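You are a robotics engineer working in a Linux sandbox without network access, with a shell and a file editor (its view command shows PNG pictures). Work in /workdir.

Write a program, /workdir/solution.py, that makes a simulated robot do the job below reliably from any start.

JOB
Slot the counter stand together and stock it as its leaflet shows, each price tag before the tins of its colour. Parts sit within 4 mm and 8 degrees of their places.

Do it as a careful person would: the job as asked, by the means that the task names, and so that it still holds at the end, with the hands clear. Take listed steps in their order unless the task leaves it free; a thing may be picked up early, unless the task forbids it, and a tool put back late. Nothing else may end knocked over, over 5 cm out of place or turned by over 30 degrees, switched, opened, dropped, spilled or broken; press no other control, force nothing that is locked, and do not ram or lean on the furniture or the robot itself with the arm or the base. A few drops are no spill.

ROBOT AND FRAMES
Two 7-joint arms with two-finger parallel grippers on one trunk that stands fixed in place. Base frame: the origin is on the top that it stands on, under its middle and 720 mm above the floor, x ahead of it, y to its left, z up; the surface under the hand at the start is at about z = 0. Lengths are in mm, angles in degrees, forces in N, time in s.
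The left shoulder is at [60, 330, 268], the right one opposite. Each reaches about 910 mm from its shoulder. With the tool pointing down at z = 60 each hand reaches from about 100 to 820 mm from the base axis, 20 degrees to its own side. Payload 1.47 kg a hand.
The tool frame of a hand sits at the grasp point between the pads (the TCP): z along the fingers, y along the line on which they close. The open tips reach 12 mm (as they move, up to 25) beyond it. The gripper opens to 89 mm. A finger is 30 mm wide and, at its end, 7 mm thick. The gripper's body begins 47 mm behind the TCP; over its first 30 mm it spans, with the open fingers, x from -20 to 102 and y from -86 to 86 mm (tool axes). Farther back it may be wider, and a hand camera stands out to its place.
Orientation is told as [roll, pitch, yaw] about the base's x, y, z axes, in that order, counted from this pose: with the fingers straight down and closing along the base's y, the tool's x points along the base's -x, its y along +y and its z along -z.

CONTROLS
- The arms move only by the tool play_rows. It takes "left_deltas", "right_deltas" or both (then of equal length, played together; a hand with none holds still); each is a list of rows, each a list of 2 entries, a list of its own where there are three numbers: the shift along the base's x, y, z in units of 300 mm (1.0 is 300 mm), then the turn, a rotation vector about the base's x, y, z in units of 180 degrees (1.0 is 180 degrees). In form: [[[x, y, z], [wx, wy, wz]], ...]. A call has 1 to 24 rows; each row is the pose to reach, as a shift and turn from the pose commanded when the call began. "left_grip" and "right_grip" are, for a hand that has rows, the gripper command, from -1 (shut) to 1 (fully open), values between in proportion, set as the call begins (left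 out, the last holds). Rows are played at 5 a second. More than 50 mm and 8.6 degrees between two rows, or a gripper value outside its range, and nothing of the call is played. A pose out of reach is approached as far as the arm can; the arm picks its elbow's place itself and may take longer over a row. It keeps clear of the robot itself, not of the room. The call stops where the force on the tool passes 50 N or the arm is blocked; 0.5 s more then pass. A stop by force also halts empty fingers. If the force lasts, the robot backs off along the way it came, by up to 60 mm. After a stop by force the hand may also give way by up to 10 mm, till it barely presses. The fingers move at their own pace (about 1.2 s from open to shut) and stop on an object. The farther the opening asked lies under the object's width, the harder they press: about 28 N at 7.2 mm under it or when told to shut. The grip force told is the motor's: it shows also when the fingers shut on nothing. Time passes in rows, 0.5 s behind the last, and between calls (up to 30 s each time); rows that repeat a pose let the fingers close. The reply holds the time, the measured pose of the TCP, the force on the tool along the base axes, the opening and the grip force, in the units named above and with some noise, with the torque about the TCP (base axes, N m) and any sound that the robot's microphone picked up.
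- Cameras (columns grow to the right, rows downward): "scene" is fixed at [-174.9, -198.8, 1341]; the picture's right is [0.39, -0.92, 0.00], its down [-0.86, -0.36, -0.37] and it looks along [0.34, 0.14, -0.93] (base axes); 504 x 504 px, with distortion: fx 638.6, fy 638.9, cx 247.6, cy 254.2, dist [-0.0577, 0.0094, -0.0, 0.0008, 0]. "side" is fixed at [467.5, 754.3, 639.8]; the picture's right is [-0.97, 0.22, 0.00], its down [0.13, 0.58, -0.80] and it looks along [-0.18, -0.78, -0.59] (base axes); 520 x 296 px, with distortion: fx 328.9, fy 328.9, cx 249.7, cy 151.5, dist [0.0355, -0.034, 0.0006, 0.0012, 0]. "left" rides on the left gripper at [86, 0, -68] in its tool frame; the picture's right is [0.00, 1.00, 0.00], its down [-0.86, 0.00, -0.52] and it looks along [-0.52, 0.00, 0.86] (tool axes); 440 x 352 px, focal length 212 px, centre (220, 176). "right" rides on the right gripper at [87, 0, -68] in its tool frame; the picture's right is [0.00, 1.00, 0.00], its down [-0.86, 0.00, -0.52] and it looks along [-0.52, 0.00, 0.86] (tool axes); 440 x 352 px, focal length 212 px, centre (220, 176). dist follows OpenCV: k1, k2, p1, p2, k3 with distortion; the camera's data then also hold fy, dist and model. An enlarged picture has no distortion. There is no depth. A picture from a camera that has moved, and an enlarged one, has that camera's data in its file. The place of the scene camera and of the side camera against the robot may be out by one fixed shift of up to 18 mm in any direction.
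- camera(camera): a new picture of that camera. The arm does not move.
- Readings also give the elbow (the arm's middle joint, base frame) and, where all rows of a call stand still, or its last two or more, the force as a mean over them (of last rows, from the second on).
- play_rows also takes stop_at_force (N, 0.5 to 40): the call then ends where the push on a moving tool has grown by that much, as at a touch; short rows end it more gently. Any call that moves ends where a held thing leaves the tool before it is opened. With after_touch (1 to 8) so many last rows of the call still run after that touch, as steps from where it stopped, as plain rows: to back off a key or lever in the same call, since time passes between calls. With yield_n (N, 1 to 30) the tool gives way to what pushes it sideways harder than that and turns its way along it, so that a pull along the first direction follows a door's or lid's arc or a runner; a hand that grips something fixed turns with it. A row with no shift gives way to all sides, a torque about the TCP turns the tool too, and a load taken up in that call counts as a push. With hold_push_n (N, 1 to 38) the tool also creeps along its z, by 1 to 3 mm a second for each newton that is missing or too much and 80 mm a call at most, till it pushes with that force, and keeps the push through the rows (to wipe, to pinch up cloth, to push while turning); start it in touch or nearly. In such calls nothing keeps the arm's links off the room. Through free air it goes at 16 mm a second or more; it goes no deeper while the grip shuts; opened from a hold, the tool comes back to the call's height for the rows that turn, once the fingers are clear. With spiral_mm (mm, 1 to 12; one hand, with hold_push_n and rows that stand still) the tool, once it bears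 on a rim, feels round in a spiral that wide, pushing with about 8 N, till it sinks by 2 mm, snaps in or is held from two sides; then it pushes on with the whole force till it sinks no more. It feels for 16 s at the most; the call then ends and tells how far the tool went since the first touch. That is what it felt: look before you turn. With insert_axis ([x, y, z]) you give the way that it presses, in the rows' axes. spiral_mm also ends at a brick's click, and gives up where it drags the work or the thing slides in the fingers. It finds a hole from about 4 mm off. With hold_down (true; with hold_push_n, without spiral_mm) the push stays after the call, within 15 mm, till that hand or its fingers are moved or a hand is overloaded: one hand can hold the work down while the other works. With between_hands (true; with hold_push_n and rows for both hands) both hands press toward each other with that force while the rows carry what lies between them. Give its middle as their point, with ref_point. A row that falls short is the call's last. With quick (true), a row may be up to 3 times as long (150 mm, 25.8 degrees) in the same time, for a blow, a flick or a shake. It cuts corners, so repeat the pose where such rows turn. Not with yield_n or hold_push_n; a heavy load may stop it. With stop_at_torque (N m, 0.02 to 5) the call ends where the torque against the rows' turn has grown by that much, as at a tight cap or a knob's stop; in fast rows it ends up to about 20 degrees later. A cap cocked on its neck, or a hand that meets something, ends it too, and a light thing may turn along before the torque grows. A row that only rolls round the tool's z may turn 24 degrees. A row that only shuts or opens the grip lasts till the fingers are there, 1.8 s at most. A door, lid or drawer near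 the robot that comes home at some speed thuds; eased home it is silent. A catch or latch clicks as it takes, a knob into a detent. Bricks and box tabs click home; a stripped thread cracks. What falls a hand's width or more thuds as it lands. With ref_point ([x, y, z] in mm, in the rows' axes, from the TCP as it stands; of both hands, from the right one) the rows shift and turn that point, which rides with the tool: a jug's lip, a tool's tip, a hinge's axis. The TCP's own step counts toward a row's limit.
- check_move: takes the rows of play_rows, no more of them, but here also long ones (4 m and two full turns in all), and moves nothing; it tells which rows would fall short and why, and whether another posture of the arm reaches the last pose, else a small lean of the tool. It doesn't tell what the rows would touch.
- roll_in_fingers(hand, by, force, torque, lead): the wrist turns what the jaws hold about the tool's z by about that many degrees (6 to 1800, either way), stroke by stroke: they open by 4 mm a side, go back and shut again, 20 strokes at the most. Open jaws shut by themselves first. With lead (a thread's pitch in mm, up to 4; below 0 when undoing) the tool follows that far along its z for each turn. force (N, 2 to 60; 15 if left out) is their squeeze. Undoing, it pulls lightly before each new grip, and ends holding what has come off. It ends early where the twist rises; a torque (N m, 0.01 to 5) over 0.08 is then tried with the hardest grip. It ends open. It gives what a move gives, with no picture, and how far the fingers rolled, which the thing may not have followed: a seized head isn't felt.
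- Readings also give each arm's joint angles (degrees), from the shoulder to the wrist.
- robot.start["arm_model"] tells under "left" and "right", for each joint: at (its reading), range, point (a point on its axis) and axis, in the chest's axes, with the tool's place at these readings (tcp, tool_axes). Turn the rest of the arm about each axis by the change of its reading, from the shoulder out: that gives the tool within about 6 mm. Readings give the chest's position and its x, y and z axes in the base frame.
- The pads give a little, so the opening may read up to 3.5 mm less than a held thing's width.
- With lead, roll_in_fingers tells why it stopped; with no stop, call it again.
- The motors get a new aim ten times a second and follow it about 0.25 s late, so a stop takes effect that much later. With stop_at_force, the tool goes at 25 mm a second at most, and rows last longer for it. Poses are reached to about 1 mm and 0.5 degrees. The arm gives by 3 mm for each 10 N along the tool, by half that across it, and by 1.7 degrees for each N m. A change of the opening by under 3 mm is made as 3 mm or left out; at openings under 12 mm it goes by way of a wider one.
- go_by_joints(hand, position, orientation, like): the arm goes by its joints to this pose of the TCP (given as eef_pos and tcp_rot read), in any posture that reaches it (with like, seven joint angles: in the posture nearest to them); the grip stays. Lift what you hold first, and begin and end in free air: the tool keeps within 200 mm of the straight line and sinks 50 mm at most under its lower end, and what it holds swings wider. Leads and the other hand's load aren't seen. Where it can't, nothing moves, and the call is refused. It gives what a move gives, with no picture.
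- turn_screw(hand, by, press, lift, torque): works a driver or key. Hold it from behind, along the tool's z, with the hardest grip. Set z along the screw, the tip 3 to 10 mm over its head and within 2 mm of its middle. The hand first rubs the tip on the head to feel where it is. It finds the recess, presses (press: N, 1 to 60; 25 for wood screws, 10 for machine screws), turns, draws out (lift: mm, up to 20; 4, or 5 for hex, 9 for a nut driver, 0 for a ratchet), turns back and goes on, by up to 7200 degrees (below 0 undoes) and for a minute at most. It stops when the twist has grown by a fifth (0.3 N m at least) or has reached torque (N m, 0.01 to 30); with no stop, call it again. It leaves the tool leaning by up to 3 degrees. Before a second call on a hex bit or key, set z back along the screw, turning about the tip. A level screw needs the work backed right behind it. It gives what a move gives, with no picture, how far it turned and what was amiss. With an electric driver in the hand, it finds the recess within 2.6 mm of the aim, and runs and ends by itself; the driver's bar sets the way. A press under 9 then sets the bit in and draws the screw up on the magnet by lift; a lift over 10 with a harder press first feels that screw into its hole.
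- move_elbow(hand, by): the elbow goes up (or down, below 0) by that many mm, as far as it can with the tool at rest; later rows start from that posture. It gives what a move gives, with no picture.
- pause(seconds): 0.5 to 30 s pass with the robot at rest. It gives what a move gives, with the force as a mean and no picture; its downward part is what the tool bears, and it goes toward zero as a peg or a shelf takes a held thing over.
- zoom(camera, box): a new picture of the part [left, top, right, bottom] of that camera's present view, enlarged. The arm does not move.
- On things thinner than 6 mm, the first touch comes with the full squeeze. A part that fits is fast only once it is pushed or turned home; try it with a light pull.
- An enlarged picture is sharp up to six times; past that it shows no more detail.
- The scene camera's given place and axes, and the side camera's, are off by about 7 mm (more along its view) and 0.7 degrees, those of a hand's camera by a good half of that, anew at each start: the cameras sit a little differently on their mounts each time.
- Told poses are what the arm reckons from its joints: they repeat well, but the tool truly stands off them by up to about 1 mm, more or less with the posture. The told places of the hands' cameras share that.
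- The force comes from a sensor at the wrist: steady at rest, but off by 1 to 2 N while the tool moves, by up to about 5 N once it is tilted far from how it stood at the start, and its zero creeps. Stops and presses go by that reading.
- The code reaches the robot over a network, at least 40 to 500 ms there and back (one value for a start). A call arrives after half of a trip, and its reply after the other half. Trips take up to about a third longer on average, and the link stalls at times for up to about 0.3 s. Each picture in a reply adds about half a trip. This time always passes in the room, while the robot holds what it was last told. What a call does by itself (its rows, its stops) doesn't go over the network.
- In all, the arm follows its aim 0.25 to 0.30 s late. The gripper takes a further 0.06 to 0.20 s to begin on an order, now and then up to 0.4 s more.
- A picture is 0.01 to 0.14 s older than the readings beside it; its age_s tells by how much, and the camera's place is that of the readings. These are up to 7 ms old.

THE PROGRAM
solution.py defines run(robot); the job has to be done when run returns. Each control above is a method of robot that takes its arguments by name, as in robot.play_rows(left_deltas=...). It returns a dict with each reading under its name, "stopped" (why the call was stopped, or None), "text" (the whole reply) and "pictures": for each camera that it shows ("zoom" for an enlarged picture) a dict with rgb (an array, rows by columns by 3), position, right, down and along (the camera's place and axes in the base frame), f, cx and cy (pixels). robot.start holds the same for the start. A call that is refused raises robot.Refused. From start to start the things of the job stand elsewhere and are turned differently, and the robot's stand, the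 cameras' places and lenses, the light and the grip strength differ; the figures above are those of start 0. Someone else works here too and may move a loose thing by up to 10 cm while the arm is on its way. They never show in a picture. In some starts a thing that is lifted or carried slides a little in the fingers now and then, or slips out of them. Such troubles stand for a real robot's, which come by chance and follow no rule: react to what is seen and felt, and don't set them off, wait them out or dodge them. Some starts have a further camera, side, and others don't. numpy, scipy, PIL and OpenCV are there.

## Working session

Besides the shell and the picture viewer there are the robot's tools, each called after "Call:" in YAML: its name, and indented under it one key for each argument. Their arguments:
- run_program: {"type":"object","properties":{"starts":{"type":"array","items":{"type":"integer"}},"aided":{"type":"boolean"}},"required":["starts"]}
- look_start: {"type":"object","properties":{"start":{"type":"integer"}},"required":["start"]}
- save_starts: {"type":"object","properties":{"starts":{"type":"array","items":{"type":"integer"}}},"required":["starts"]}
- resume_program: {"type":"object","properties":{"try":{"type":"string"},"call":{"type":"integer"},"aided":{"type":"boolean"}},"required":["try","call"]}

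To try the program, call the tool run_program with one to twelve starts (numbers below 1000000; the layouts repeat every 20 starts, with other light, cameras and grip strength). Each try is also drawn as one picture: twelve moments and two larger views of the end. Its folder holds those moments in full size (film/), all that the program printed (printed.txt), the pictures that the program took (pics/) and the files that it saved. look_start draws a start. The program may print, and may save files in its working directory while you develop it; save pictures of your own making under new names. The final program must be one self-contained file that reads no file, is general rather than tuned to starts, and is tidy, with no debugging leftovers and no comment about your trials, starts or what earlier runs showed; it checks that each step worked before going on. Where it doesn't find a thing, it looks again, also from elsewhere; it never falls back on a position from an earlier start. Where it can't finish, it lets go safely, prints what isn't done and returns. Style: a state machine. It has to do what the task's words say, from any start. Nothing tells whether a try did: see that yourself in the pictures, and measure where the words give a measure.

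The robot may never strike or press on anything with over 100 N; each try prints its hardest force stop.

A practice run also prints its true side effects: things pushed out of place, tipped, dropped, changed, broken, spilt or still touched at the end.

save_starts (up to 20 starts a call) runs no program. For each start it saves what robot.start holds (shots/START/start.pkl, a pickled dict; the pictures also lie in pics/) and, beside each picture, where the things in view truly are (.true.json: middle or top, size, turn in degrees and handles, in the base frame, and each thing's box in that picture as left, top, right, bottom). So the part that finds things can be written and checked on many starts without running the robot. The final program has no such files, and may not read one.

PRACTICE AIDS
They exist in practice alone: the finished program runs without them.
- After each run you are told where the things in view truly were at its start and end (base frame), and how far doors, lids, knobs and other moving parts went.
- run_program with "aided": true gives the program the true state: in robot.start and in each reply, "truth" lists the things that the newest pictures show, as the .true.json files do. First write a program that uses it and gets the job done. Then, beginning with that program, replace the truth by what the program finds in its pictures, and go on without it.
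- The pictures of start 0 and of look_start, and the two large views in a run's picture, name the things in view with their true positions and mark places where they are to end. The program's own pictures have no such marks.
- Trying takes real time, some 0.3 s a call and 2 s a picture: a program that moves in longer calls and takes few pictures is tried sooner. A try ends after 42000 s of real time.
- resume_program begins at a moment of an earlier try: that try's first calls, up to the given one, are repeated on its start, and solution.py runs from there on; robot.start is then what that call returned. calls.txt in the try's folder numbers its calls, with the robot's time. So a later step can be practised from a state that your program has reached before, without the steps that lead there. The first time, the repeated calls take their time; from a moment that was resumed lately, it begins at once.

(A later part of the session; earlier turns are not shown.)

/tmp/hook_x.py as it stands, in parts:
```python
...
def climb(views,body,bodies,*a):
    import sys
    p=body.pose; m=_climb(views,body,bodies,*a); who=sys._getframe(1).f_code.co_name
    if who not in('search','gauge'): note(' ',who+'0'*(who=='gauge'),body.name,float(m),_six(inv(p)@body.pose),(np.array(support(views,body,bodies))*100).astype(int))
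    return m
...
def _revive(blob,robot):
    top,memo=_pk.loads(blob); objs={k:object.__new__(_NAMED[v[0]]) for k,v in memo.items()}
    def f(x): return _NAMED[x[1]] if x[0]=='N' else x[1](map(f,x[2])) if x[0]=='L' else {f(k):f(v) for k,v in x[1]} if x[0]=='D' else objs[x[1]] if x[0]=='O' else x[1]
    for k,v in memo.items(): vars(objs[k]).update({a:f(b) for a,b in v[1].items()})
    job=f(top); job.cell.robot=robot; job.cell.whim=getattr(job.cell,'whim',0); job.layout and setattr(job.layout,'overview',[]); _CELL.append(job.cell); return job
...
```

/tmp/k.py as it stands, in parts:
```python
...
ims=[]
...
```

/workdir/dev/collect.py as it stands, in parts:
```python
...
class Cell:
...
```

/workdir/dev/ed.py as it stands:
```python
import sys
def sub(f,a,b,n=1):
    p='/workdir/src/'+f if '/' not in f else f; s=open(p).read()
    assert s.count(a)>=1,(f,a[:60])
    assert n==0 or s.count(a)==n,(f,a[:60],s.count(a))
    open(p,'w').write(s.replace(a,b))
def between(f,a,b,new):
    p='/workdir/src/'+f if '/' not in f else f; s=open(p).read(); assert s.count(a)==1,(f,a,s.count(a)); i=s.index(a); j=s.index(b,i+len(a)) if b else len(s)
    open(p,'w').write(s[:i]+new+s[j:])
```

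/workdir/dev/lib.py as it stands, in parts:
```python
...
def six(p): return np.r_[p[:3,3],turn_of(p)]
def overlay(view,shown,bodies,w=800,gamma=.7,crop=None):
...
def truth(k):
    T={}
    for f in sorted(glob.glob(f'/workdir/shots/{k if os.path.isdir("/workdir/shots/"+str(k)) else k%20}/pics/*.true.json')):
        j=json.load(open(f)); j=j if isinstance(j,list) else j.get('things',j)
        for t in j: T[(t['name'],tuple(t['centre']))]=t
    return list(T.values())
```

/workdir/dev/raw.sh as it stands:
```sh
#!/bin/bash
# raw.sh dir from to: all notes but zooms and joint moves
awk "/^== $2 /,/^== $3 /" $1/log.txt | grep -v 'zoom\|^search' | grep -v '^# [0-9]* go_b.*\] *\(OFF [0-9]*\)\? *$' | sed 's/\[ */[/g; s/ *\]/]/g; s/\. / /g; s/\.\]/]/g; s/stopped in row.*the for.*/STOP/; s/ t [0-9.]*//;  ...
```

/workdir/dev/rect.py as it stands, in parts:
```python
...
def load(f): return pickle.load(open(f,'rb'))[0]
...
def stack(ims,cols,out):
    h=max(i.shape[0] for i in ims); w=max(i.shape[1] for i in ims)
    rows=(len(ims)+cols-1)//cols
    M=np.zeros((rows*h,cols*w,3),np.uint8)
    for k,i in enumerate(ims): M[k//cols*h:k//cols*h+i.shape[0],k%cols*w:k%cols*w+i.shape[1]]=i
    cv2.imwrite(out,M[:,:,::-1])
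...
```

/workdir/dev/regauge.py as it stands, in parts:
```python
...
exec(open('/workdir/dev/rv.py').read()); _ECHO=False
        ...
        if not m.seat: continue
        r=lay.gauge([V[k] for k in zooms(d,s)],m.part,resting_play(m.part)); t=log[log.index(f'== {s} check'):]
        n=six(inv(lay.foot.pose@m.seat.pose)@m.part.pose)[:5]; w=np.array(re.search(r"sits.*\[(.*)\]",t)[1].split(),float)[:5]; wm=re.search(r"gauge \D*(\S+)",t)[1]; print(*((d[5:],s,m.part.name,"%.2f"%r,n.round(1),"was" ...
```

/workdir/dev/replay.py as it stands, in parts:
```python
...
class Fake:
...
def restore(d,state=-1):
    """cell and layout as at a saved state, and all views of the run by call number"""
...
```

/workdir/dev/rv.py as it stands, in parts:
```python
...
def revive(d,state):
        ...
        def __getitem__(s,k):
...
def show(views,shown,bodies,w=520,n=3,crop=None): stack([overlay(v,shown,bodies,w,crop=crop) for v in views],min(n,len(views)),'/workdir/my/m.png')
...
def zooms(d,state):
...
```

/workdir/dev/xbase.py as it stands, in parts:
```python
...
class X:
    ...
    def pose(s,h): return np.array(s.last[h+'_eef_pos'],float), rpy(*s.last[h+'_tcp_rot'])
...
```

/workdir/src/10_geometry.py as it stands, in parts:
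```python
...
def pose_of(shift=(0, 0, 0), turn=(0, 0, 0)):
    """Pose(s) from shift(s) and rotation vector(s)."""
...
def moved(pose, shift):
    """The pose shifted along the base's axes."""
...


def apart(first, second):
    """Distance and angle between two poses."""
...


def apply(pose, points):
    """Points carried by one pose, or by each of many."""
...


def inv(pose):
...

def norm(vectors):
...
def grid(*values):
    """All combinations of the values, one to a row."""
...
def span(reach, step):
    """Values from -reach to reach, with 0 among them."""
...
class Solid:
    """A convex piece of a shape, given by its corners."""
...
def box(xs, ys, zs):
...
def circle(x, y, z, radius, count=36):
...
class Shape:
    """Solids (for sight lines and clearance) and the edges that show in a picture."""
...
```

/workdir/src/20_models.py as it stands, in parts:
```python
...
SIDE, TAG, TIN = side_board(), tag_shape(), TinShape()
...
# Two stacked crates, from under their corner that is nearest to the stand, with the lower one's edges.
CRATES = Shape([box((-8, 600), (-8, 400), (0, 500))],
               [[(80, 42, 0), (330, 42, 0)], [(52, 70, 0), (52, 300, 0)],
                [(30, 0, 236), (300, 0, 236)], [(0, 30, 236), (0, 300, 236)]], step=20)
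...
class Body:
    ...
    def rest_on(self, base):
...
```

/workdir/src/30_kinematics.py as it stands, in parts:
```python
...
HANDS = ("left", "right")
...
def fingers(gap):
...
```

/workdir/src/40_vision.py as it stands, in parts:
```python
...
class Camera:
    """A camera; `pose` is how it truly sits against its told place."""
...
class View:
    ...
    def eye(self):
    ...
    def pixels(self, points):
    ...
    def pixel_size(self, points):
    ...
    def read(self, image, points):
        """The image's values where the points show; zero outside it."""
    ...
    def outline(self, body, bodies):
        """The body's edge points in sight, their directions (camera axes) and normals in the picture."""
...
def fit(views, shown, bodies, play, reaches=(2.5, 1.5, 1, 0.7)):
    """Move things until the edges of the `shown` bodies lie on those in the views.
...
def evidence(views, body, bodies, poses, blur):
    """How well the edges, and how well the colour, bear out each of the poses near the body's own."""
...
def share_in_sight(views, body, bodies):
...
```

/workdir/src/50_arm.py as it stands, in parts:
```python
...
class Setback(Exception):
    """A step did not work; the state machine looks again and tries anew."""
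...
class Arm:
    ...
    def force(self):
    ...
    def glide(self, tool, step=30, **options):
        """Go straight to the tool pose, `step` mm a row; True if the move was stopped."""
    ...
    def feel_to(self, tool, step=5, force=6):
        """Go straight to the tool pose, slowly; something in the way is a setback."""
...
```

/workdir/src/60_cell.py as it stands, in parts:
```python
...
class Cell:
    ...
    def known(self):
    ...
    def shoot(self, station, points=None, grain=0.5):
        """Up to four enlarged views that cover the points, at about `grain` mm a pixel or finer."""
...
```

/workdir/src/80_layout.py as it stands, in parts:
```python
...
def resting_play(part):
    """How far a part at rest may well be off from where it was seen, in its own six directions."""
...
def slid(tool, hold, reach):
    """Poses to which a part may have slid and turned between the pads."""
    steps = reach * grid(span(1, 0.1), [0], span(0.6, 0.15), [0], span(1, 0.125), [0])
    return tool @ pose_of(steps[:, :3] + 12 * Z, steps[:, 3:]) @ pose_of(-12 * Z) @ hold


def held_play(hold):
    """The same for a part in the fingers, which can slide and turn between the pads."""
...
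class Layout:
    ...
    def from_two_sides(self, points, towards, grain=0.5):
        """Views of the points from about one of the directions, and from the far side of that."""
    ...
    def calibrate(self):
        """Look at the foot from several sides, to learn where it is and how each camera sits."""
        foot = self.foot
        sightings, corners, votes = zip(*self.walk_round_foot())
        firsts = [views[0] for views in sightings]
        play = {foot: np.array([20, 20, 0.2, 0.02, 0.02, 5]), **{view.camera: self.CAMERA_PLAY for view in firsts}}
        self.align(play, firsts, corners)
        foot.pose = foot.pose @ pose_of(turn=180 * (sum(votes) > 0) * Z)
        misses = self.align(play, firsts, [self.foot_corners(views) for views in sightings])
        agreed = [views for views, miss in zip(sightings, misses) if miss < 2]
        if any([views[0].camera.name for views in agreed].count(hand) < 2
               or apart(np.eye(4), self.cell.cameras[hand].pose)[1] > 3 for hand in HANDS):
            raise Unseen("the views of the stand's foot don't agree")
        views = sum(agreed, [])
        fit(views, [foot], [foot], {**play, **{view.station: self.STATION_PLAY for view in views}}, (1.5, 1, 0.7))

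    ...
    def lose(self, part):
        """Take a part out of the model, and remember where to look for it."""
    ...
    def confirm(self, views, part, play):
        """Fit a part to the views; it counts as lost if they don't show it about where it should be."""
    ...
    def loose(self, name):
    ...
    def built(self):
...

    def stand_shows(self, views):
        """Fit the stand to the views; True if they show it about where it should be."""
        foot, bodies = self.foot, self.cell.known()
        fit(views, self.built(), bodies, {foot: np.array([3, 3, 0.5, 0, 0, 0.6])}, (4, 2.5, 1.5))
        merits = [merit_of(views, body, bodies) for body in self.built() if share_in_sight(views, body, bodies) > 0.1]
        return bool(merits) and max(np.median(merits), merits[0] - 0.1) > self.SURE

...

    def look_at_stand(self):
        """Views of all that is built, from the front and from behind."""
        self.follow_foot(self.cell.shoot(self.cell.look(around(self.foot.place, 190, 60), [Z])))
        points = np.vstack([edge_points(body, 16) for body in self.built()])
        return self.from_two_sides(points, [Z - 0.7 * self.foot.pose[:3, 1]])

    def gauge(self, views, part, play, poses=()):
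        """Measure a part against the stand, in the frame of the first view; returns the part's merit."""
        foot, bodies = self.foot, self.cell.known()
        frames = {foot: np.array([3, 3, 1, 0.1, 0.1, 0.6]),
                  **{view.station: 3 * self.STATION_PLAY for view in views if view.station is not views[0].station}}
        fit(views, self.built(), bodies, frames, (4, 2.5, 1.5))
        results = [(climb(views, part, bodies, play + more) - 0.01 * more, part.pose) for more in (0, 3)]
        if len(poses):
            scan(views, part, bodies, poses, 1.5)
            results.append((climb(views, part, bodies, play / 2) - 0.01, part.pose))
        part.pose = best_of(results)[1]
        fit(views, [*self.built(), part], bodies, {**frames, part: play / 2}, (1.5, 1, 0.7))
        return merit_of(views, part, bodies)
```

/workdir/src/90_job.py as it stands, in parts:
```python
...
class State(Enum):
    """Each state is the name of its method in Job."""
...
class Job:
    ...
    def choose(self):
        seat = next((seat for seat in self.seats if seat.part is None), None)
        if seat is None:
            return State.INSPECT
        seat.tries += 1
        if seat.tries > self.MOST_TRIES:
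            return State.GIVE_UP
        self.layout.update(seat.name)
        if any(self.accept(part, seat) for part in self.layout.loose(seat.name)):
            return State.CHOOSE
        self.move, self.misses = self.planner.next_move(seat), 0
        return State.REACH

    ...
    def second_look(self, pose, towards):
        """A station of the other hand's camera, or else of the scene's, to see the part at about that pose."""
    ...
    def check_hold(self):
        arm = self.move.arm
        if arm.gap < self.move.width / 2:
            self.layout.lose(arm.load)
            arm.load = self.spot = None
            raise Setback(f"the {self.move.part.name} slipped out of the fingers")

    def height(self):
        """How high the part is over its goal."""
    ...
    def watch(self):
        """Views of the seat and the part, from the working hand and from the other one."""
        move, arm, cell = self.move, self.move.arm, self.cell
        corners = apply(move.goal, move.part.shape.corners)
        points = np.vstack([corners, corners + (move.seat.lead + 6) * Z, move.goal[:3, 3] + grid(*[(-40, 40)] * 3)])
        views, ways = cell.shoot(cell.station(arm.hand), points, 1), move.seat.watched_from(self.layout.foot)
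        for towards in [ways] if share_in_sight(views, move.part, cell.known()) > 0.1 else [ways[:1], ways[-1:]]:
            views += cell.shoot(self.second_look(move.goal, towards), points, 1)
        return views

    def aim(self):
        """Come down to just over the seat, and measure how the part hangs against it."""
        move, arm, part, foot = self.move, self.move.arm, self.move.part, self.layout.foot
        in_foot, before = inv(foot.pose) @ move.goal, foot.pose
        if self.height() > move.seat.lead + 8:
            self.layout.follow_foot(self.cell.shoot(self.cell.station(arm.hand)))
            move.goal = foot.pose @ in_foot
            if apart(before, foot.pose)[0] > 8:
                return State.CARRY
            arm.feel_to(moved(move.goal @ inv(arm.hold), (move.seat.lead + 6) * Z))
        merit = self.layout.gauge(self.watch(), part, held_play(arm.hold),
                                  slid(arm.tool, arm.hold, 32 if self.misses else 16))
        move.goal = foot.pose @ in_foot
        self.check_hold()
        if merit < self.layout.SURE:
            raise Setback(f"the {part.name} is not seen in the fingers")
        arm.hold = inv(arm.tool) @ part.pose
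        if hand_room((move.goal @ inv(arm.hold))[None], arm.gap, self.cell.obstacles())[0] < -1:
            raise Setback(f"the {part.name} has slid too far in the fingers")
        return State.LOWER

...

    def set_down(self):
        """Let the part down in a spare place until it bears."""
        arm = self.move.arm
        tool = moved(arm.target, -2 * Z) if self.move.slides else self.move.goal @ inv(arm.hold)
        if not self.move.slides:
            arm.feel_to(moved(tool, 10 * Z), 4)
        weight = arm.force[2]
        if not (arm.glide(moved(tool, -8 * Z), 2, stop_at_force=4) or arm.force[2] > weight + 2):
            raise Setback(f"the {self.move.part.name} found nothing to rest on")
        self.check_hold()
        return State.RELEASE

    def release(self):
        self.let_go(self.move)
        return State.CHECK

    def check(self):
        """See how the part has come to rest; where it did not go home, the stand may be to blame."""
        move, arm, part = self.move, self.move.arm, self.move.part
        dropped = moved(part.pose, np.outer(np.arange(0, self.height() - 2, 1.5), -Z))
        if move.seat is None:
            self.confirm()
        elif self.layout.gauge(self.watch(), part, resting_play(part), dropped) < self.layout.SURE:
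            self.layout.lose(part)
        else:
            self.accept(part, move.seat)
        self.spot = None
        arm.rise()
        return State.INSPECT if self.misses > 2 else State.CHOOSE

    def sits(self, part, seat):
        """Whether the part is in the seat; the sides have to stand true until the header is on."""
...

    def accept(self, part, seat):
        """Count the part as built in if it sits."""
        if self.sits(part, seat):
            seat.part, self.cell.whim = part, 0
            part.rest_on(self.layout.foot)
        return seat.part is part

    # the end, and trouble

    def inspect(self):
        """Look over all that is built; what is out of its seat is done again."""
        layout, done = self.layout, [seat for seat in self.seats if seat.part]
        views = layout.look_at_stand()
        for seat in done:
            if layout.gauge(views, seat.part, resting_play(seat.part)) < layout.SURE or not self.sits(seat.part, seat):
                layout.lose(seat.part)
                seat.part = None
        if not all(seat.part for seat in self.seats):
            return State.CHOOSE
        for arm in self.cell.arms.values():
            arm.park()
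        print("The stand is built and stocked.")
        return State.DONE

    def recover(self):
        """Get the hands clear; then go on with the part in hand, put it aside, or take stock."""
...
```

```bash
cd /workdir && cat > dev/crates.py <<'E'
exec(open('/workdir/dev/lib.py').read())
def ref(k):
    for t in truth(k):
        if 'strawberry wafer multipack' in t['name']: return np.array(t['centre'][:2])-[501,-406]
        if 'left full carton flap' in t['name']: return np.array(t['centre'][:2])-[234,-705]
if __name__=='__main__':
  print({k:None if ref(k) is None else tuple(map(int,ref(k))) for k in range(20)})
  for d in sorted(glob.glob('runs/*/states.pkl')):
    S=pickle.load(open(d,'rb')); k=int(d.split('start')[1].split('/')[0]); c=[b for b in S[-1][3] if b[0]=='crates']
    if c and S[0][0]=='draw_in': print(d[5:16],None if c[0][1] is None else (c[0][1][:2,3]-(ref(k) if ref(k) is not None else 0)).round(),end='; ')
E
python3 dev/crates.py; cat dev/replay.py
```

```text
{0: (0, 0), 1: (0, 0), 2: (-42, 101), 3: (0, -50), 4: (0, 0), 5: (0, -100), 6: (0, 0), 7: (0, -50), 8: None, 9: (0, 0), 10: (0, 0), 11: (-47, 2), 12: (0, 0), 13: (0, 100), 14: (0, 0), 15: (0, 0), 16: (0, 50), 17: (0, 0), 18: (0, 0), 19: (0, 0)}
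012_start0/ [ 426. -243.]; 013_start20 [ 422. -242.]; 013_start23 [ 424. -244.]; 014_start0/ [ 429. -243.]; 014_start23 [ 425. -244.]; 015_start23 [ 425. -246.]; 015_start4/ [ 431. -244.]; 021_start20 [ 419. -243.]; 021_start23 [ 425. -245.]; 031_start47 None; 031_start51 [ 423. -244.]; 031_start54 None; 033_start47 [ 428. -243.]; 033_start51 [ 423. -244.]; 033_start54 [ 420. -242.]; 036_start41 [ 426. -246.]; 036_start45 [ 425. -240.]; 036_start51 [ 426. -244.]; 038_start82 [ 421. -245.]; 038_start86 [ 423. -243.]; 038_start87 [ 420. -242.]; # usage: replay.py runs/dir [extra.py ...]; replays the recorded replies through the current source
exec(open('/workdir/dev/lib.py').read())
def unpack(r):
    r=dict(r); r['pictures']={k:{**p,'rgb':cv2.imdecode(p['rgb'],-1)} for k,p in r['pictures'].items()}; return r
class End(BaseException): pass
class Fake:
    class Refused(Exception): pass
    def __init__(s,d,stop=None): s.calls=pickle.load(open(d+'/calls.pkl','rb'))[:stop]; s.start=unpack(s.calls[0][2]); s.i=0
    def __getattr__(s,name):
        def f(**kw):
            s.i+=1
            if s.i>=len(s.calls): raise End('end of record')
            n,k,r=s.calls[s.i]
            if n!=name: raise End(f'call {s.i}: {name} but recorded {n}')
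            if isinstance(r,str): raise s.Refused(r)
            return unpack(r)
        return f
def note(*a): pass
def _six(p): return np.r_[p[:3,3],Rotation.from_matrix(p[:3,:3]).as_euler('xyz',degrees=True)]
six=_six
def restore(d,state=-1):
    """cell and layout as at a saved state, and all views of the run by call number"""
    f=Fake(d); cell=Cell(f); lay=Layout(cell); label,n,cams,bodies=pickle.load(open(d+'/states.pkl','rb'))[state]; V={}; st=None
    for k,(p,c) in cams.items(): cell.cameras[k].pose,cell.cameras[k].cast=p,c
    at=dict(cell.readings)
    for i,(name,kw,r) in enumerate(f.calls):
        if isinstance(r,str): continue
        cell.readings.update(r)
        if i<n: at=dict(cell.readings)
        if name!='zoom': st=None; continue
        if st is None or st.camera.name!=kw['camera']: st=cell.station(kw['camera'])
        V[i]=View(st,unpack(r)['pictures']['zoom']) if i<n+30 else None
    cell.readings=at; cell.keep_out=[HEAD]
    for b,(name,p,based) in zip(cell.bodies,bodies):
        b.pose=p
        if based: b.rest_on(lay.foot)
    return cell,lay,V
_search=search
def search(views,body,*a,**k):
    t=time.process_time(); m=_search(views,body,*a,**k); print('search',body.name,len(views),'merit %.2f'%m,six(body.pose).round(1),(np.array(support(views,body,[*{*a[0],body}]))*100).round(),'cpu %.1f'%(time.process_time()-t)); return m
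def overview(V): return [V[k] for k in sorted(V)[:4]]+[v for v in V.values() if v.camera.name!='scene' and abs(v.focal-v.camera.whole.focal)<2]
def set_truth(lay,k):
    T=truth(k); used=set()
    for b in lay.parts:
        w=b.name.split()
        t=[t for t in T if w[0] in t['name'] and t['name'].endswith(w[1]) and id(t) not in used][0]; used.add(id(t))
        b.pose=tpose(t,np.mean(t['foot_top_z'])); b.t=t
```

```bash
cd /workdir && cat > /tmp/t5.py <<'E'
exec(open('/workdir/dev/rv.py').read()); _ECHO=False
d='runs/038_start82'; ims=[]
job,cell,lay,V=revive(d,142); P=apply(lay.crates.pose,[(380,0,236)])
c=[]
for k in list(V):
    st=dict.__getitem__(V,k)
    if isinstance(st,tuple) and st[1]['pictures']['zoom']['f']<260:
        l=apply(inv(st[0].pose),P)[0]
        if l[2]>60 and abs(l[0]/l[2])<.8 and -.7<l[1]/l[2]<.3: c.append((k,st[0].pose[:3,3].round()))
print(c)
for k in [x[0] for x in c][-4:]:
    v=V[k]; im=overlay(v,[],[],440)
    for y,z,col in((0,236,(0,255,0)),(42,0,(255,255,0)),(0,470,(255,0,0))):
        for p in v.pixels(apply(lay.crates.pose,grid(np.arange(0,601,30),[y],[z]))): cv2.circle(im,tuple(int(x) for x in np.clip(p,-99,999)),2,col,-1)
    ims.append(im)
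stack(ims,2,'my/m.png')
E
python3 /tmp/t5.py
```

```text
[]Traceback (most recent call last):
  File "/tmp/t5.py", line 16, in <module>
    stack(ims,2,'my/m.png')
    ~~~~~^^^^^^^^^^^^^^^^^^
  File "/workdir/dev/rect.py", line 24, in stack
    h=max(i.shape[0] for i in ims); w=max(i.shape[1] for i in ims)
ValueError: max() iterable argument is empty
```

View /workdir/my/m.png

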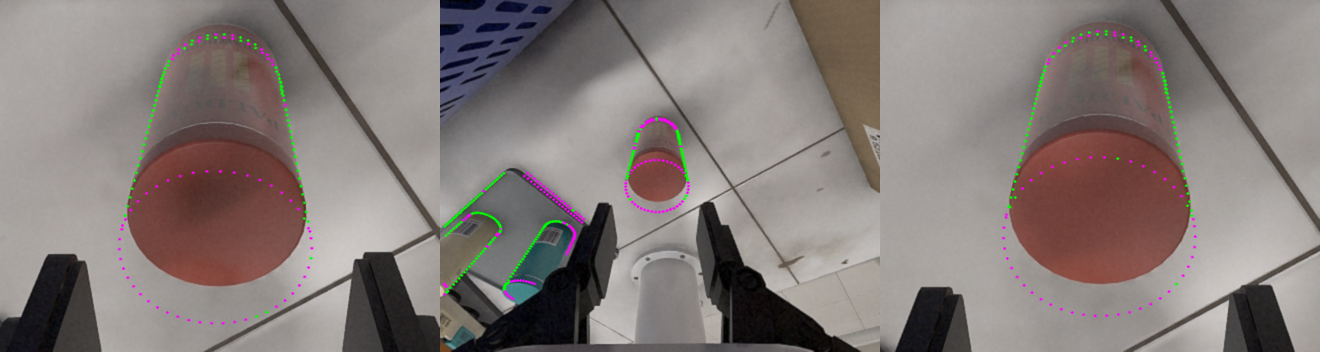

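```bash
cd /workdir && cat > /tmp/t5.py <<'E'
__name__='x'; exec(open('/workdir/dev/crates.py').read().replace("exec(open('/workdir/dev/lib.py').read())","__name__='__main__';exec(open('/workdir/dev/lib.py').read());__name__='x'"))
C=[]
for f in glob.glob('shots/*/start.pkl'):
    k=int(f.split('/')[1]); r=ref(k)
    if r is None: continue
    pose=pose_of([*(r+[425,-244]),0],-90*Z)
    for n,p in pickle.load(open(f,'rb'))['pictures'].items():
        v=Camera(n,p).whole; P=apply(pose,[(380,0,236),(100,0,236),(380,0,400)]); px=v.pixels(P)
        if (px>10).all() and (px<v.size-10).all(): C.append((abs(v.eye[0,3]-pose[0,3])/norm(v.eye[:3,3]-P[0])*v.pixel_size(P[0]),k,n,v,pose))
C.sort(key=lambda c:c[0]); ims=[]
for _,k,n,v,pose in [c for c in C if c[2]=='scene'][:2]+[c for c in C if c[2]!='scene'][:1]:
    px=v.pixels(apply(pose,CRATES.corners)); lo=np.clip(px.min(0)-25,0,v.size).astype(int); hi=np.clip(px.max(0)+25,0,v.size).astype(int); s=450/max(hi-lo); print(k,n,v.eye[:3,3])
    im=cv2.resize(np.uint8(255*(v.rgb/255)**.7)[lo[1]:hi[1],lo[0]:hi[0]],None,fx=s,fy=s,interpolation=cv2.INTER_CUBIC)
    for y,z,col in((0,236,(0,255,0)),(0,470,(255,0,0))):
        for p in (v.pixels(apply(pose,grid(np.arange(0,601,50),[y],[z])))-lo+.5)*s: cv2.circle(im,tuple(int(x) for x in p),2,col,-1)
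    ims.append(im)
stack(ims,3,'my/m.png')
E
python3 /tmp/t5.py
```

```text
47 side [  434.  -1133.   1529.1]
```

View /workdir/my/m.png

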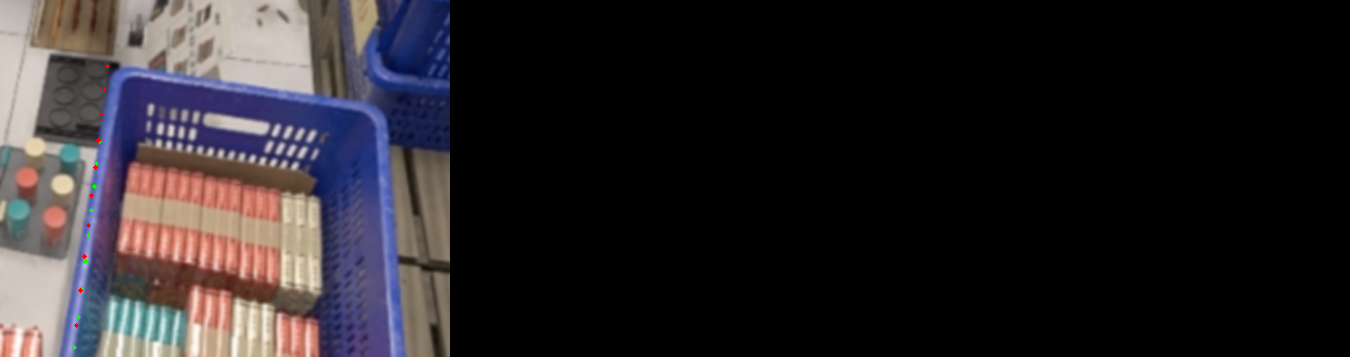

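```bash
cd /workdir && dev/raw.sh runs/038_start86 106 107 | paste -sd'|' | sed 's/ board//g; s/gauge [a-z ]*//g'; cat > /tmp/t5.py <<'E'
exec(open('/workdir/dev/rv.py').read()); _ECHO=False
d='runs/038_start86'; S=pickle.load(open(d+'/states.pkl','rb')); last=None; o=[]
for i,s in enumerate(S[2:125],2):
    p=six(s[3][1][1])
    if last is None or np.abs(p-last)[:3].max()>1.2: o.append(f"{i}{s[0][:2]}:"+','.join('%.1f'%x for x in (p-[267,-4,0,0,0,-15])[[0,1,2,5]])); last=p
print(*o)
job,cell,lay,V=revive(d,107); ks=zooms(d,106); j0=_revive(pickle.load(open(d+'/jobs.pkl','rb'))[106][2],None); j0.layout.foot.pose=lay.foot.pose
print([(k,V[k].camera.name) for k in ks]); show([V[k] for k in ks[:6]],j0.layout.built(),j0.cell.known(),440)
E
python3 /tmp/t5.py
```

```text
== 106 inspect | 0.65 8|sits side True [-0.3 -0.5 -1.1 0.1 0.2 -0.3]| 0.75 8|sits side False [3 -0.6 2.3 0.8 0.4 -0.1]| 0.57 8|sits header False [1.6 0.1 3.1 0.2 -0.4 0]| 0.63 8|sits middle False [1 1.1 4.5 -0.6 -0.4 -0.1]| 0.42 8|sits front False [0.6 1.9 5.1 -0.6 -0.2 0.2]| 0.56 8|sits strawberry tag False [1.4 1.9 4.9 -0.4 0.1 0.4]| 0.70 8|sits pandan tag False [2.3 2.2 5.3 -0.3 -0.5 0.3]| 0.57 8|sits vanilla tag False [-0.9 2.2 5.4 -0.5 -0.3 0]| 0.55 8|sits strawberry tin True [-1.8 1.1 -1.5 0.2 -0.5 0.3]|== 107 choose 
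2ch:-0.2,1.2,3.1,0.8 24lo:-0.3,-0.6,3.3,0.9 33lo:1.1,-0.9,2.6,0.8 45lo:0.6,1.0,1.0,0.7 54lo:-0.2,1.4,5.0,0.6 63lo:3.2,0.9,4.0,0.7 72lo:2.0,2.5,4.8,0.6 88lo:-0.6,1.1,5.3,0.6 107ch:1.4,-1.4,3.1,0.8 108re:-0.3,3.4,3.2,1.2 113lo:0.9,-0.0,3.3,1.2
[(432, 'left'), (437, 'right'), (438, 'right'), (439, 'right'), (440, 'right'), (443, 'left'), (444, 'left'), (445, 'left'), (446, 'left')]
```

View /workdir/my/m.png

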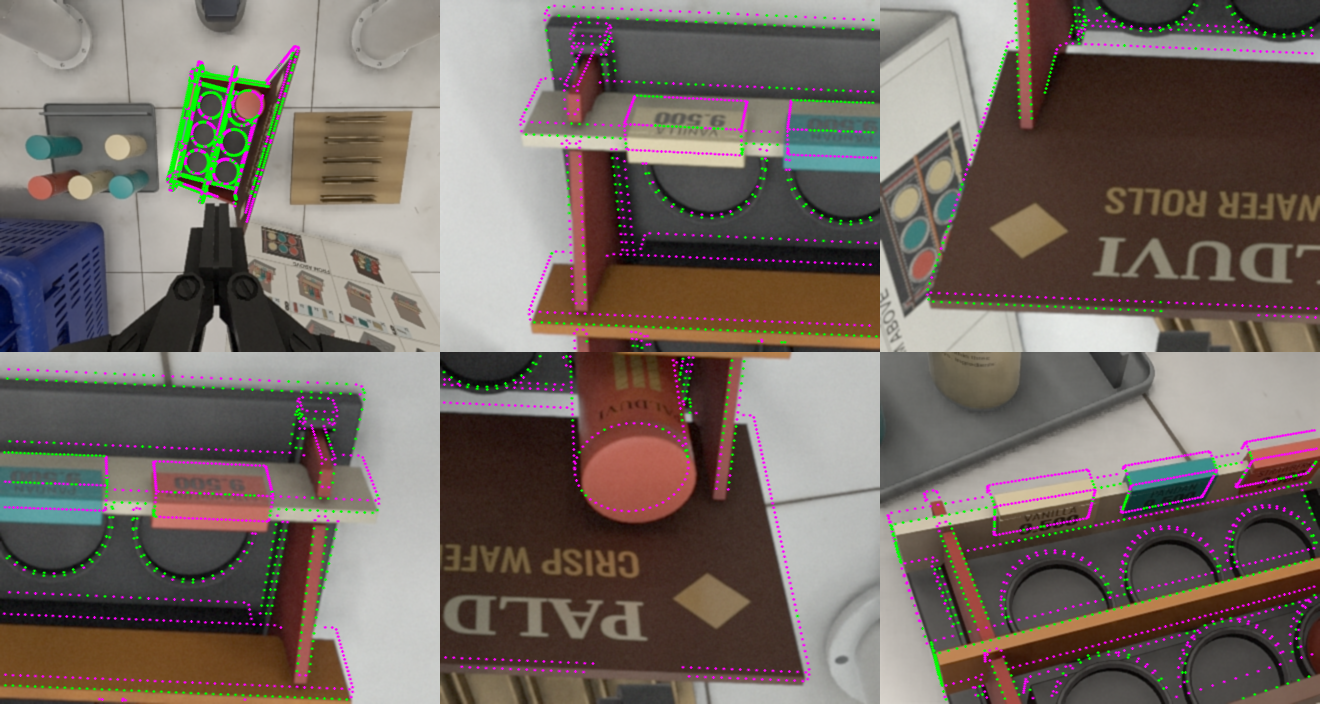

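```bash
cd /workdir && cat dev/cal.py; python3 - <<'E'
import pickle,glob,numpy as np
for d in sorted(glob.glob('/workdir/runs/03[3-8]*/states.pkl')):
    S=pickle.load(open(d,'rb'))
    if S[0][0]=='draw_in' and len(S)>20: print(d[14:25],round(S[2][3][1][1][2,3],1),np.median([s[3][1][1][2,3] for s in S if s[0]=='lower']).round(1),end='; ')
E
```

```text
# cal.py dirs: calibrates again on the recorded views
exec(open('/workdir/dev/replay.py').read()); search=_search
for d in sys.argv[1:]:
    S=pickle.load(open(d+'/states.pkl','rb')); c=[s[0] for s in S].index('calibrate'); cell,lay,V=restore(d,c+1); t0=time.process_time()
    old={k:six(v.pose) for k,v in cell.cameras.items()}
    for v in cell.cameras.values(): v.pose=np.eye(4)
    ks=[k for k in V if S[c][1]<=k<S[c+1][1]]; G=[[V[k] for k in g] for _,g in itertools.groupby(ks,lambda k:id(V[k].station))]
    H=[g for g in G if g[0].camera.name!='scene' and len(g)>1]; T=[t for t in truth(int(d.split('start')[1])) if t['name']=='stand foot'][0]
    for b in cell.bodies[1:]: b.pose=None
    lay.foot.pose=moved(tpose(T,0),(8,-12,0))@pose_of(turn=181*Z); out=[]
    for g in H:
        it=iter([g[:1],g[1:-1]]); cell.shoot=lambda *a:next(it); out+=lay.sight_foot(g[0].station)
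    lay.walk_round_foot=lambda:out; al=lay.align
    def align(*a): r=al(*a); print('  miss',r.round(1)); return r
    lay.align=align
    try: lay.calibrate()
    except Setback as e: print(e)
    print(d,'votes',np.round([o[2] for o in out],2),'foot err',six(inv(tpose(T,0))@lay.foot.pose).round(1),'cpu %d'%(time.process_time()-t0))
    for h in HANDS: print('  ',h,old[h].round(1),six(cell.cameras[h].pose).round(1))
033_start47 -0.1 0.7; 033_start51 -0.1 0.1; 033_start54 -0.0 -0.2; 036_start41 0.1 -0.0; 036_start45 -0.4 -0.0; 036_start51 -0.3 -0.0; 038_start82 0.2 -0.0; 038_start86 3.1 2.9; 038_start87 -0.1 -0.1; 
```

```bash
cd /workdir && python3 dev/cal.py runs/038_start86; awk '/^== 1 /,/^== 2 /' runs/038_start86/log.txt | grep -v '^#' | sed 's/\[ */[/g; s/\. / /g; s/ cpu.*//; s/stand foot//' | tr -s ' ' | cut -c1-100 | head -4;  awk '/^== 1 /,/^== 2 /' runs/038_start86/log.txt | grep foot_corners | tr -s ' '
```

```text
  miss [0.7 0.6 1.  0.4 1.4 1.5]
  miss [0.8 0.6 0.7 0.1 1.  1.1]
runs/038_start86 votes [0.13 0.14 0.16 0.16 0.1  0.15] foot err [-0.5  1.1  3.   0.  -0.   0.7] cpu 57
   left [-0.8  1.1  1.4 -0.   0.4 -0.3] [-0.6  1.1  1.5 -0.   0.3 -0.3]
   right [-3.9  1.9 -3.6  0.1  0.2 -0.4] [-3.7  1.9 -3.5  0.1  0.2 -0.4]
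== 1 calibrate t 9.50 
search 4 merit 0.56 [261 -5.2 0 0 0 -13.7] [77.3 95.2 121.7]
search 1 merit 0.56 [262.6 -4.9 -10.5 0.6 0.4 -13.8] [86.8 96.4 70.5]
search 1 merit 0.53 [262.9 -5 -8.6 0.3 0.5 166.1] [68.6 96.7 69.8]
 foot_corners stand foot 0.66 [ 0.2 0.3 0.2 0.2 -0.2 -0. ] [90 96 94]
 foot_corners stand foot 0.71 [-0.2 -0.9 1.7 0.3 0.2 -0. ] [90 96 70]
 foot_corners stand foot 0.73 [-0.1 -0.7 1.3 -0.1 0.1 -0.1] [92 98 75]
 foot_corners stand foot 0.65 [ 0.2 -0. 1.5 -0.2 -0.1 0.1] [84 98 81]
 foot_corners stand foot 0.68 [-0.5 0.6 2. 0.2 -0.1 0.1] [79 95 66]
 foot_corners stand foot 0.62 [-0.8 0.6 2.3 0.3 -0.2 0.1] [77 94 78]
 foot_corners stand foot 0.70 [ 0.5 0. 2.9 -0.1 -0.3 -0.1] [81 92 92]
```

```bash
cd /workdir && cat > /tmp/t7.py <<'E'
exec(open('/workdir/dev/replay.py').read()); search=_search
for d in sys.argv[1:]:
  S=pickle.load(open(d+'/states.pkl','rb')); cell,lay,V=restore(d,2); foot=lay.foot; f0=foot.pose
  ks=[k for k in V if S[1][1]<=k<S[2][1]]; G=[[V[k] for k in g] for _,g in itertools.groupby(ks,lambda k:id(V[k].station))]
  H=[g for g in G if g[0].camera.name!='scene' and len(g)>1]
  for g in H:
    o=[]
    for vs in (g[1:-1],g[-1:]):
        foot.pose=f0; fit(vs,[foot],[foot],{foot:np.array([9,9,9,2,2,2.])},(3,2,1.5,1,.7,.7)); o.append(six(inv(f0)@foot.pose).round(2))
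    e=inv(f0)@g[0].eye; print(g[0].camera.name[0],e[:3,3].round(),'right',e[:3,0].round(1),len(g),*o)
  if d==sys.argv[1]:
    foot.pose=f0; g=H[4]; fit(g[1:-1],[foot],[foot],{foot:np.array([9,9,9,2,2,2.])}); stack([overlay(v,[foot],[foot],600) for v in g[1:3]],2,'my/m.png')
E
python3 /tmp/t7.py runs/038_start86 runs/038_start87
```

```text
l [  56. -150.  302.] right [-0.9 -0.4 -0. ] 6 [-0.42 -0.35  0.26  0.25  0.07  0.01] [-0.59  0.25 -1.18  0.7   0.43  0.17]
l [-196.  -49.  385.] right [-0.7  0.6 -0.3] 6 [ 0.67 -0.82 -0.08 -0.18 -0.   -0.09] [ 0.1  -0.91 -0.58 -0.19 -0.32 -0.1 ]
l [-52. 173. 288.] right [1.  0.1 0.1] 4 [ 0.31 -0.24  0.12 -0.01 -0.08  0.09] [ 0.54 -0.94 -1.54 -0.11 -0.36  0.16]
r [-57. 178. 291.] right [ 0.9  0.4 -0.1] 6 [ 0.35  0.33 -0.2   0.04 -0.03  0.02] [ 0.96 -1.09 -3.3  -0.36 -0.48  0.17]
r [-196.  -56.  389.] right [0.  1.  0.2] 4 [-0.07  0.94 -0.17  0.31 -0.12  0.06] [-1.08  0.81 -0.21  0.12 -0.11  0.04]
r [  54. -225.  367.] right [-0.5 -0.8 -0.4] 6 [ 0.2   1.21  0.83  0.23 -0.18 -0.08] [-0.19  3.1  -2.53  0.37 -0.04 -0.05]
l [143. -65. 315.] right [ 0.4 -0.8 -0.4] 6 [-0.89  0.17  0.06  0.15  0.29  0.06] [-0.88  0.34 -1.72  0.5   0.4   0.05]
l [  -4. -164.  319.] right [-0.5 -0.8 -0.4] 6 [-0.17 -0.18 -0.03 -0.02 -0.08 -0.1 ] [-0.01  0.87 -2.6   0.26 -0.15 -0.11]
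l [-311.    8.  467.] right [0.8 0.  0.6] 4 [ 1.02  1.   -0.23  0.06 -0.37  0.1 ] [ 0.69  0.86 -0.6  -0.17 -0.35  0.  ]
r [-245.   -8.  375.] right [0.4 0.9 0.3] 6 [ 0.83 -0.14 -0.64 -0.07 -0.24  0.04] [ 1.75 -0.09 -2.9  -0.01 -0.44 -0.  ]
r [   6. -161.  321.] right [-0.8  0.5  0.3] 6 [ 0.04 -0.01 -0.07  0.02 -0.03  0.04] [ 0.01  0.57 -1.93  0.53  0.02  0.04]
r [209. -33. 396.] right [ 0.7  0.7 -0.3] 6 [-0.06  0.22  0.3   0.01  0.19 -0.13] [ 0.41  0.11 -0.51 -0.11  0.5  -0.  ]
```

View /workdir/my/m.png

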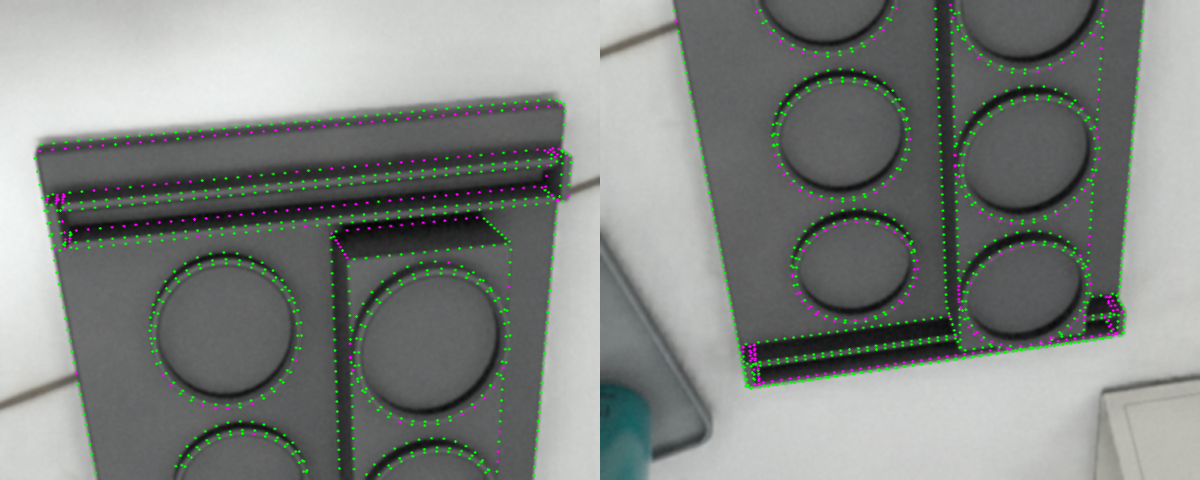

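```bash
cd /workdir && cat > /tmp/e.py <<'E'
exec(open('dev/ed.py').read())
sub('80_layout.py','np.array([20, 20, 0.2, 0.02, 0.02, 5])','np.array([20, 20, 0, 0, 0, 5])')
sub('20_models.py','CRATES = Shape([box((-8, 600), (-8, 400), (0, 500))],','CRATES = Shape([Solid([(x, y, z) for x, front in ((-8, -10), (600, -45)) for y in (front, 400) for z in (0, 500)])],')
sub('80_layout.py','''    def stand_shows(self, views):''','''    def register(self, views):
        """Shift the stand to where the first view has it, and the other views to agree with that."""
        bodies, shifts = self.cell.known(), grid(span(8, 1), span(8, 1), [0])
        for station, some in itertools.groupby(views, lambda view: view.station):
            scores = sum(len(view.outline(body, bodies)[0]) * body.shape.step
                         * evidence([view], body, bodies, moved(body.pose, shifts), 1)[0]
                         for view, body in itertools.product(some, self.built()))
            shift = shifts[((scores + 100) * (1 - 0.015 * norm(shifts))).argmax()]
            if station is views[0].station:
                self.foot.pose = moved(self.foot.pose, shift)
            else:
                station.pose = moved(station.pose, -shift)

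    def stand_shows(self, views):''')
sub('80_layout.py','''        fit(views, self.built(), bodies, {foot: np.array([3, 3, 0.5, 0, 0, 0.6])}, (4, 2.5, 1.5))''','''        self.register(views)
        fit(views, self.built(), bodies, {foot: np.array([3, 3, 0.5, 0, 0, 0.6])}, (2.5, 1.5))''')
between('80_layout.py','    def gauge(','        results = [(climb','''    def frames(self, views):
        """The play of the stand and of the views, in the frame of the first view."""
        stations = {view.station: 3 * self.STATION_PLAY for view in views if view.station is not views[0].station}
        return {self.foot: np.array([3, 3, 1, 0.1, 0.1, 0.6]), **stations}

    def anchored(self, views):
        """The views, after they and the stand have been brought to agree."""
        self.register(views)
        fit(views, self.built(), self.cell.known(), self.frames(views), (2.5, 1.5, 1))
        return views

    def gauge(self, views, part, play, poses=()):
        """Measure a part against the stand in anchored views; returns the part's merit."""
        bodies = self.cell.known()
''')
sub('80_layout.py','{**frames, part: play / 2}','{**self.frames(views), part: play / 2}')
sub('80_layout.py','return self.from_two_sides(points, [Z - 0.7 * self.foot.pose[:3, 1]])','return self.anchored(self.from_two_sides(points, [Z - 0.7 * self.foot.pose[:3, 1]]))')
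sub('90_job.py','''            views += cell.shoot(self.second_look(move.goal, towards), points, 1)
        return views''','''            views += cell.shoot(self.second_look(move.goal, towards), points, 1)
        return self.layout.anchored(views)''')
sub('90_job.py','if arm.gap < self.move.width / 2:','if arm.gap < max(self.move.width / 2, self.move.width - 6):')
sub('90_job.py','''        if any(self.accept(part, seat) for part in self.layout.loose(seat.name)):
            return State.CHOOSE
''','')
sub('90_job.py','''            arm.feel_to(moved(move.goal @ inv(arm.hold), (move.seat.lead + 6) * Z))
''','''            if arm.glide(moved(move.goal @ inv(arm.hold), (move.seat.lead + 6) * Z), 5, stop_at_force=5):
                self.misses += 1
                arm.glide(moved(arm.tool, 8 * Z))
        self.check_hold()
''')
between('90_job.py','    def set_down(self):','    def release(','''    def set_down(self):
        """Let the part down in a spare place until it bears, which is early if it has slid in the fingers."""
        move, arm = self.move, self.move.arm
        tool, weight = moved(arm.target, -2 * Z) if move.slides else move.goal @ inv(arm.hold), arm.force[2]
        bears = (not move.slides and arm.glide(moved(tool, 10 * Z), 4, stop_at_force=5)
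                 or arm.glide(moved(tool, -8 * Z), 2, stop_at_force=4) or arm.force[2] > weight + 2)
        self.check_hold()
        if not bears or self.height() > 22:
            raise Setback(f"the {move.part.name} did not come to rest")
        return State.RELEASE

''')
sub('90_job.py','''        if move.seat is None:
            self.confirm()
''','''        if move.seat is None:
            part.pose = move.goal
            self.confirm()
''')
between('90_job.py','    def accept(self','        if not all(seat.part','''    def accept(self, part, seat):
        """Count the part as built in if it sits, and else as loose."""
        seat.part = part if self.sits(part, seat) else None
        part.rest_on(seat.part and self.layout.foot)
        return seat.part is part

    # the end, and trouble

    def inspect(self):
        """Look over all that is in or by its seat, twice if in doubt; what doesn't sit is done again."""
        layout = self.layout
        doubts = [(part, seat) for seat in self.seats for part in self.cell.known()
                  if part.name == seat.name and apart(layout.foot.pose @ seat.pose, part.pose)[0] < 15]
        for last in (False, True):
            views = layout.look_at_stand(0.5 * last) if doubts or not last else []
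            for part, seat in list(doubts):
                start = part.pose
                if layout.gauge(views, part, resting_play(part)) < layout.SURE:
                    part.pose = start
                    if last:
                        layout.lose(part)
                        seat.part = None
                elif self.accept(part, seat):
                    doubts.remove((part, seat))
''')
sub('90_job.py','''        else:
            self.accept(part, move.seat)
''','''        elif self.accept(part, move.seat):
            self.cell.whim = 0
''')
sub('80_layout.py','''    def look_at_stand(self):
        """Views of all that is built, from the front and from behind."""''','''    def look_at_stand(self, aside):
        """Views of all that is built, from the front, or so much aside of it, and from behind."""''')
sub('80_layout.py','[Z - 0.7 * self.foot.pose[:3, 1]]','[self.foot.pose[:3, :3] @ (aside, -0.7, 1)]')
sub('80_layout.py','span(1, 0.1), [0], span(0.6, 0.15), [0]','span(1, 0.125), [0], span(1, 0.15), [0]')
sub('dev/regauge.py','lay.gauge([V[k] for k in zooms(d,s)],','lay.gauge(lay.anchored([V[k] for k in zooms(d,s)]),')
E
python3 /tmp/e.py; python3 dev/cal.py runs/038_start86 | tail -4; cat > /tmp/t8.py <<'E'
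exec(open('/workdir/dev/rv.py').read()); _ECHO=False
d='runs/038_start87'; job,cell,lay,V=revive(d,118); m=job.move; part=m.part; views=lay.anchored([V[k] for k in zooms(d,117)[1:]]); B=cell.known(); p1=part.pose; p0=m.arm.tool@inv(m.grip); ims=[]
for p in (p0,p1):
    part.pose=p; print(climb(views,part,B,held_play(m.arm.hold)/3),six(inv(p0)@part.pose),[evidence([v],part,B,part.pose[None],.6).T for v in views],[share_in_sight([v],part,B) for v in views]); ims+=[overlay(v,[part],B,330,crop=apply(p0,TIN.corners*1.4)) for v in views]
for more in (0,3): part.pose=p0; print(climb(views,part,B,held_play(m.arm.hold)+more),six(inv(p0)@part.pose))
stack(ims,4,'my/m.png')
E
python3 /tmp/t8.py
```

```text
  miss [0.9 1.  0.9 0.2 2.2 1.8]
runs/038_start86 votes [0.13 0.14 0.16 0.16 0.1  0.15] foot err [-0.2  0.9  0.   0.   0.   1.1] cpu 56
   left [-0.8  1.1  1.4 -0.   0.4 -0.3] [-1.6 -1.   3.7 -0.   0.6 -0.6]
   right [-3.9  1.9 -3.6  0.1  0.2 -0.4] [-4.8 -0.9 -1.2  0.   0.6 -0.6]
0.5444715581077396 [ 0.17 -0.12 -0.28  0.31 -0.12 -0.05] [array([[0.48, 0.78]]), array([[0.27, 0.67]])] [0.6597222222222222, 0.5]
0.521093842023069 [ 0.07 11.16 -6.21  4.27 -0.06  0.9 ] [array([[0.43, 0.87]]), array([[0.2, 0.7]])] [0.8472222222222222, 0.5972222222222222]
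0.49603360918783684 [ 0.08  7.07 -4.23  2.11 -0.18  0.26]
0.52515974527155 [-0.09 10.87 -6.05  4.17 -0.12  0.4 ]
```

View /workdir/my/m.png

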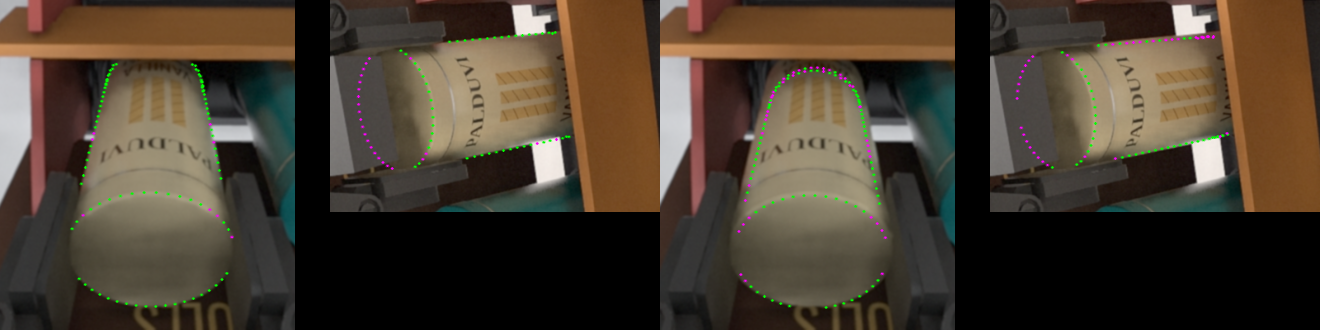

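```bash
cd /workdir && cat > /tmp/e.py <<'E'
exec(open('dev/ed.py').read())
sub('80_layout.py','''        results = [(climb(views, part, bodies, play + more) - 0.01 * more, part.pose) for more in (0, 3)]
''','''        results = [(climb(views, part, bodies, scope) + bonus, part.pose)
                   for scope, bonus in ((play / 4, 0.02), (play, 0), (play + 3, -0.03))]
''')
sub('80_layout.py','play / 2) - 0.01, part.pose','play / 2) - 0.02, part.pose')
E
python3 /tmp/e.py; cat > /tmp/t9.py <<'E'
exec(open('/workdir/dev/replay.py').read()); import gc
T={}; ims=[]
for d in ['036_start45','036_start41','036_start51','033_start54','038_start82','038_start87','038_start86']:
    f=Fake('runs/'+d,1); cell=Cell(f); cams=pickle.load(open(f'runs/{d}/states.pkl','rb'))[2][2]; alts=[{h:cams[h][0] for h in HANDS}]
    if d[-2:]=='86': alts.append({'left':pose_of((-1.6,-1,3.7),(0,.6,-.6)),'right':pose_of((-4.8,-.9,-1.2),(0,.6,-.6))})
    for alt in alts:
      o=[]
      for h in HANDS:
        cell.cameras[h].pose=alt[h]; v=cell.cameras[h].whole; g=np.log(v.rgb.mean(-1)+30).astype(np.float32); g=np.minimum(g,np.log(130,dtype=np.float32))
        for s in(-1,1):
            P=apply(cell.arms[h].tool,np.insert(grid(s*47+span(16,.25),3+span(18,.25)),0,15,axis=1)); im=cv2.remap(g,np.float32(v.pixels(P)).reshape(129,-1,2),None,cv2.INTER_CUBIC)
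            im=np.hypot(cv2.Sobel(im,-1,1,0),cv2.Sobel(im,-1,0,1)); t=T.setdefault((h,s),im[16:-16,16:-16]); r=cv2.matchTemplate(im,t,cv2.TM_CCOEFF_NORMED); o.append((np.array(np.unravel_index(r.argmax(),r.shape))-16)/4)
      print(d,*o)
    del f; gc.collect()
E
python3 /tmp/t9.py
```

```text
036_start45 [0. 0.] [0. 0.] [0. 0.] [0. 0.]
036_start41 [-0.5  -0.75] [ 0.25 -1.  ] [ 0.25 -1.75] [-0.25 -1.5 ]
036_start51 [0. 0.] [0.5 0. ] [ 0.5  -0.25] [-0.25  0.25]
033_start54 [-0.25  0.5 ] [0.25 0.5 ] [-0.5 -4. ] [-1.   -0.25]
038_start82 [-0.5   0.25] [-0.25  0.  ] [ 0.25 -2.25] [-1.  -1.5]
038_start87 [ 0.  -0.5] [ 0.25 -2.  ] [-0.25 -3.  ] [0.25 1.25]
038_start86 [-0.75 -3.25] [-0.5  -2.75] [-1.   -3.75] [-1.25 -2.5 ]
038_start86 [-1.25  0.25] [-0.25  1.25] [-1.75  0.5 ] [-0.5   2.25]
```

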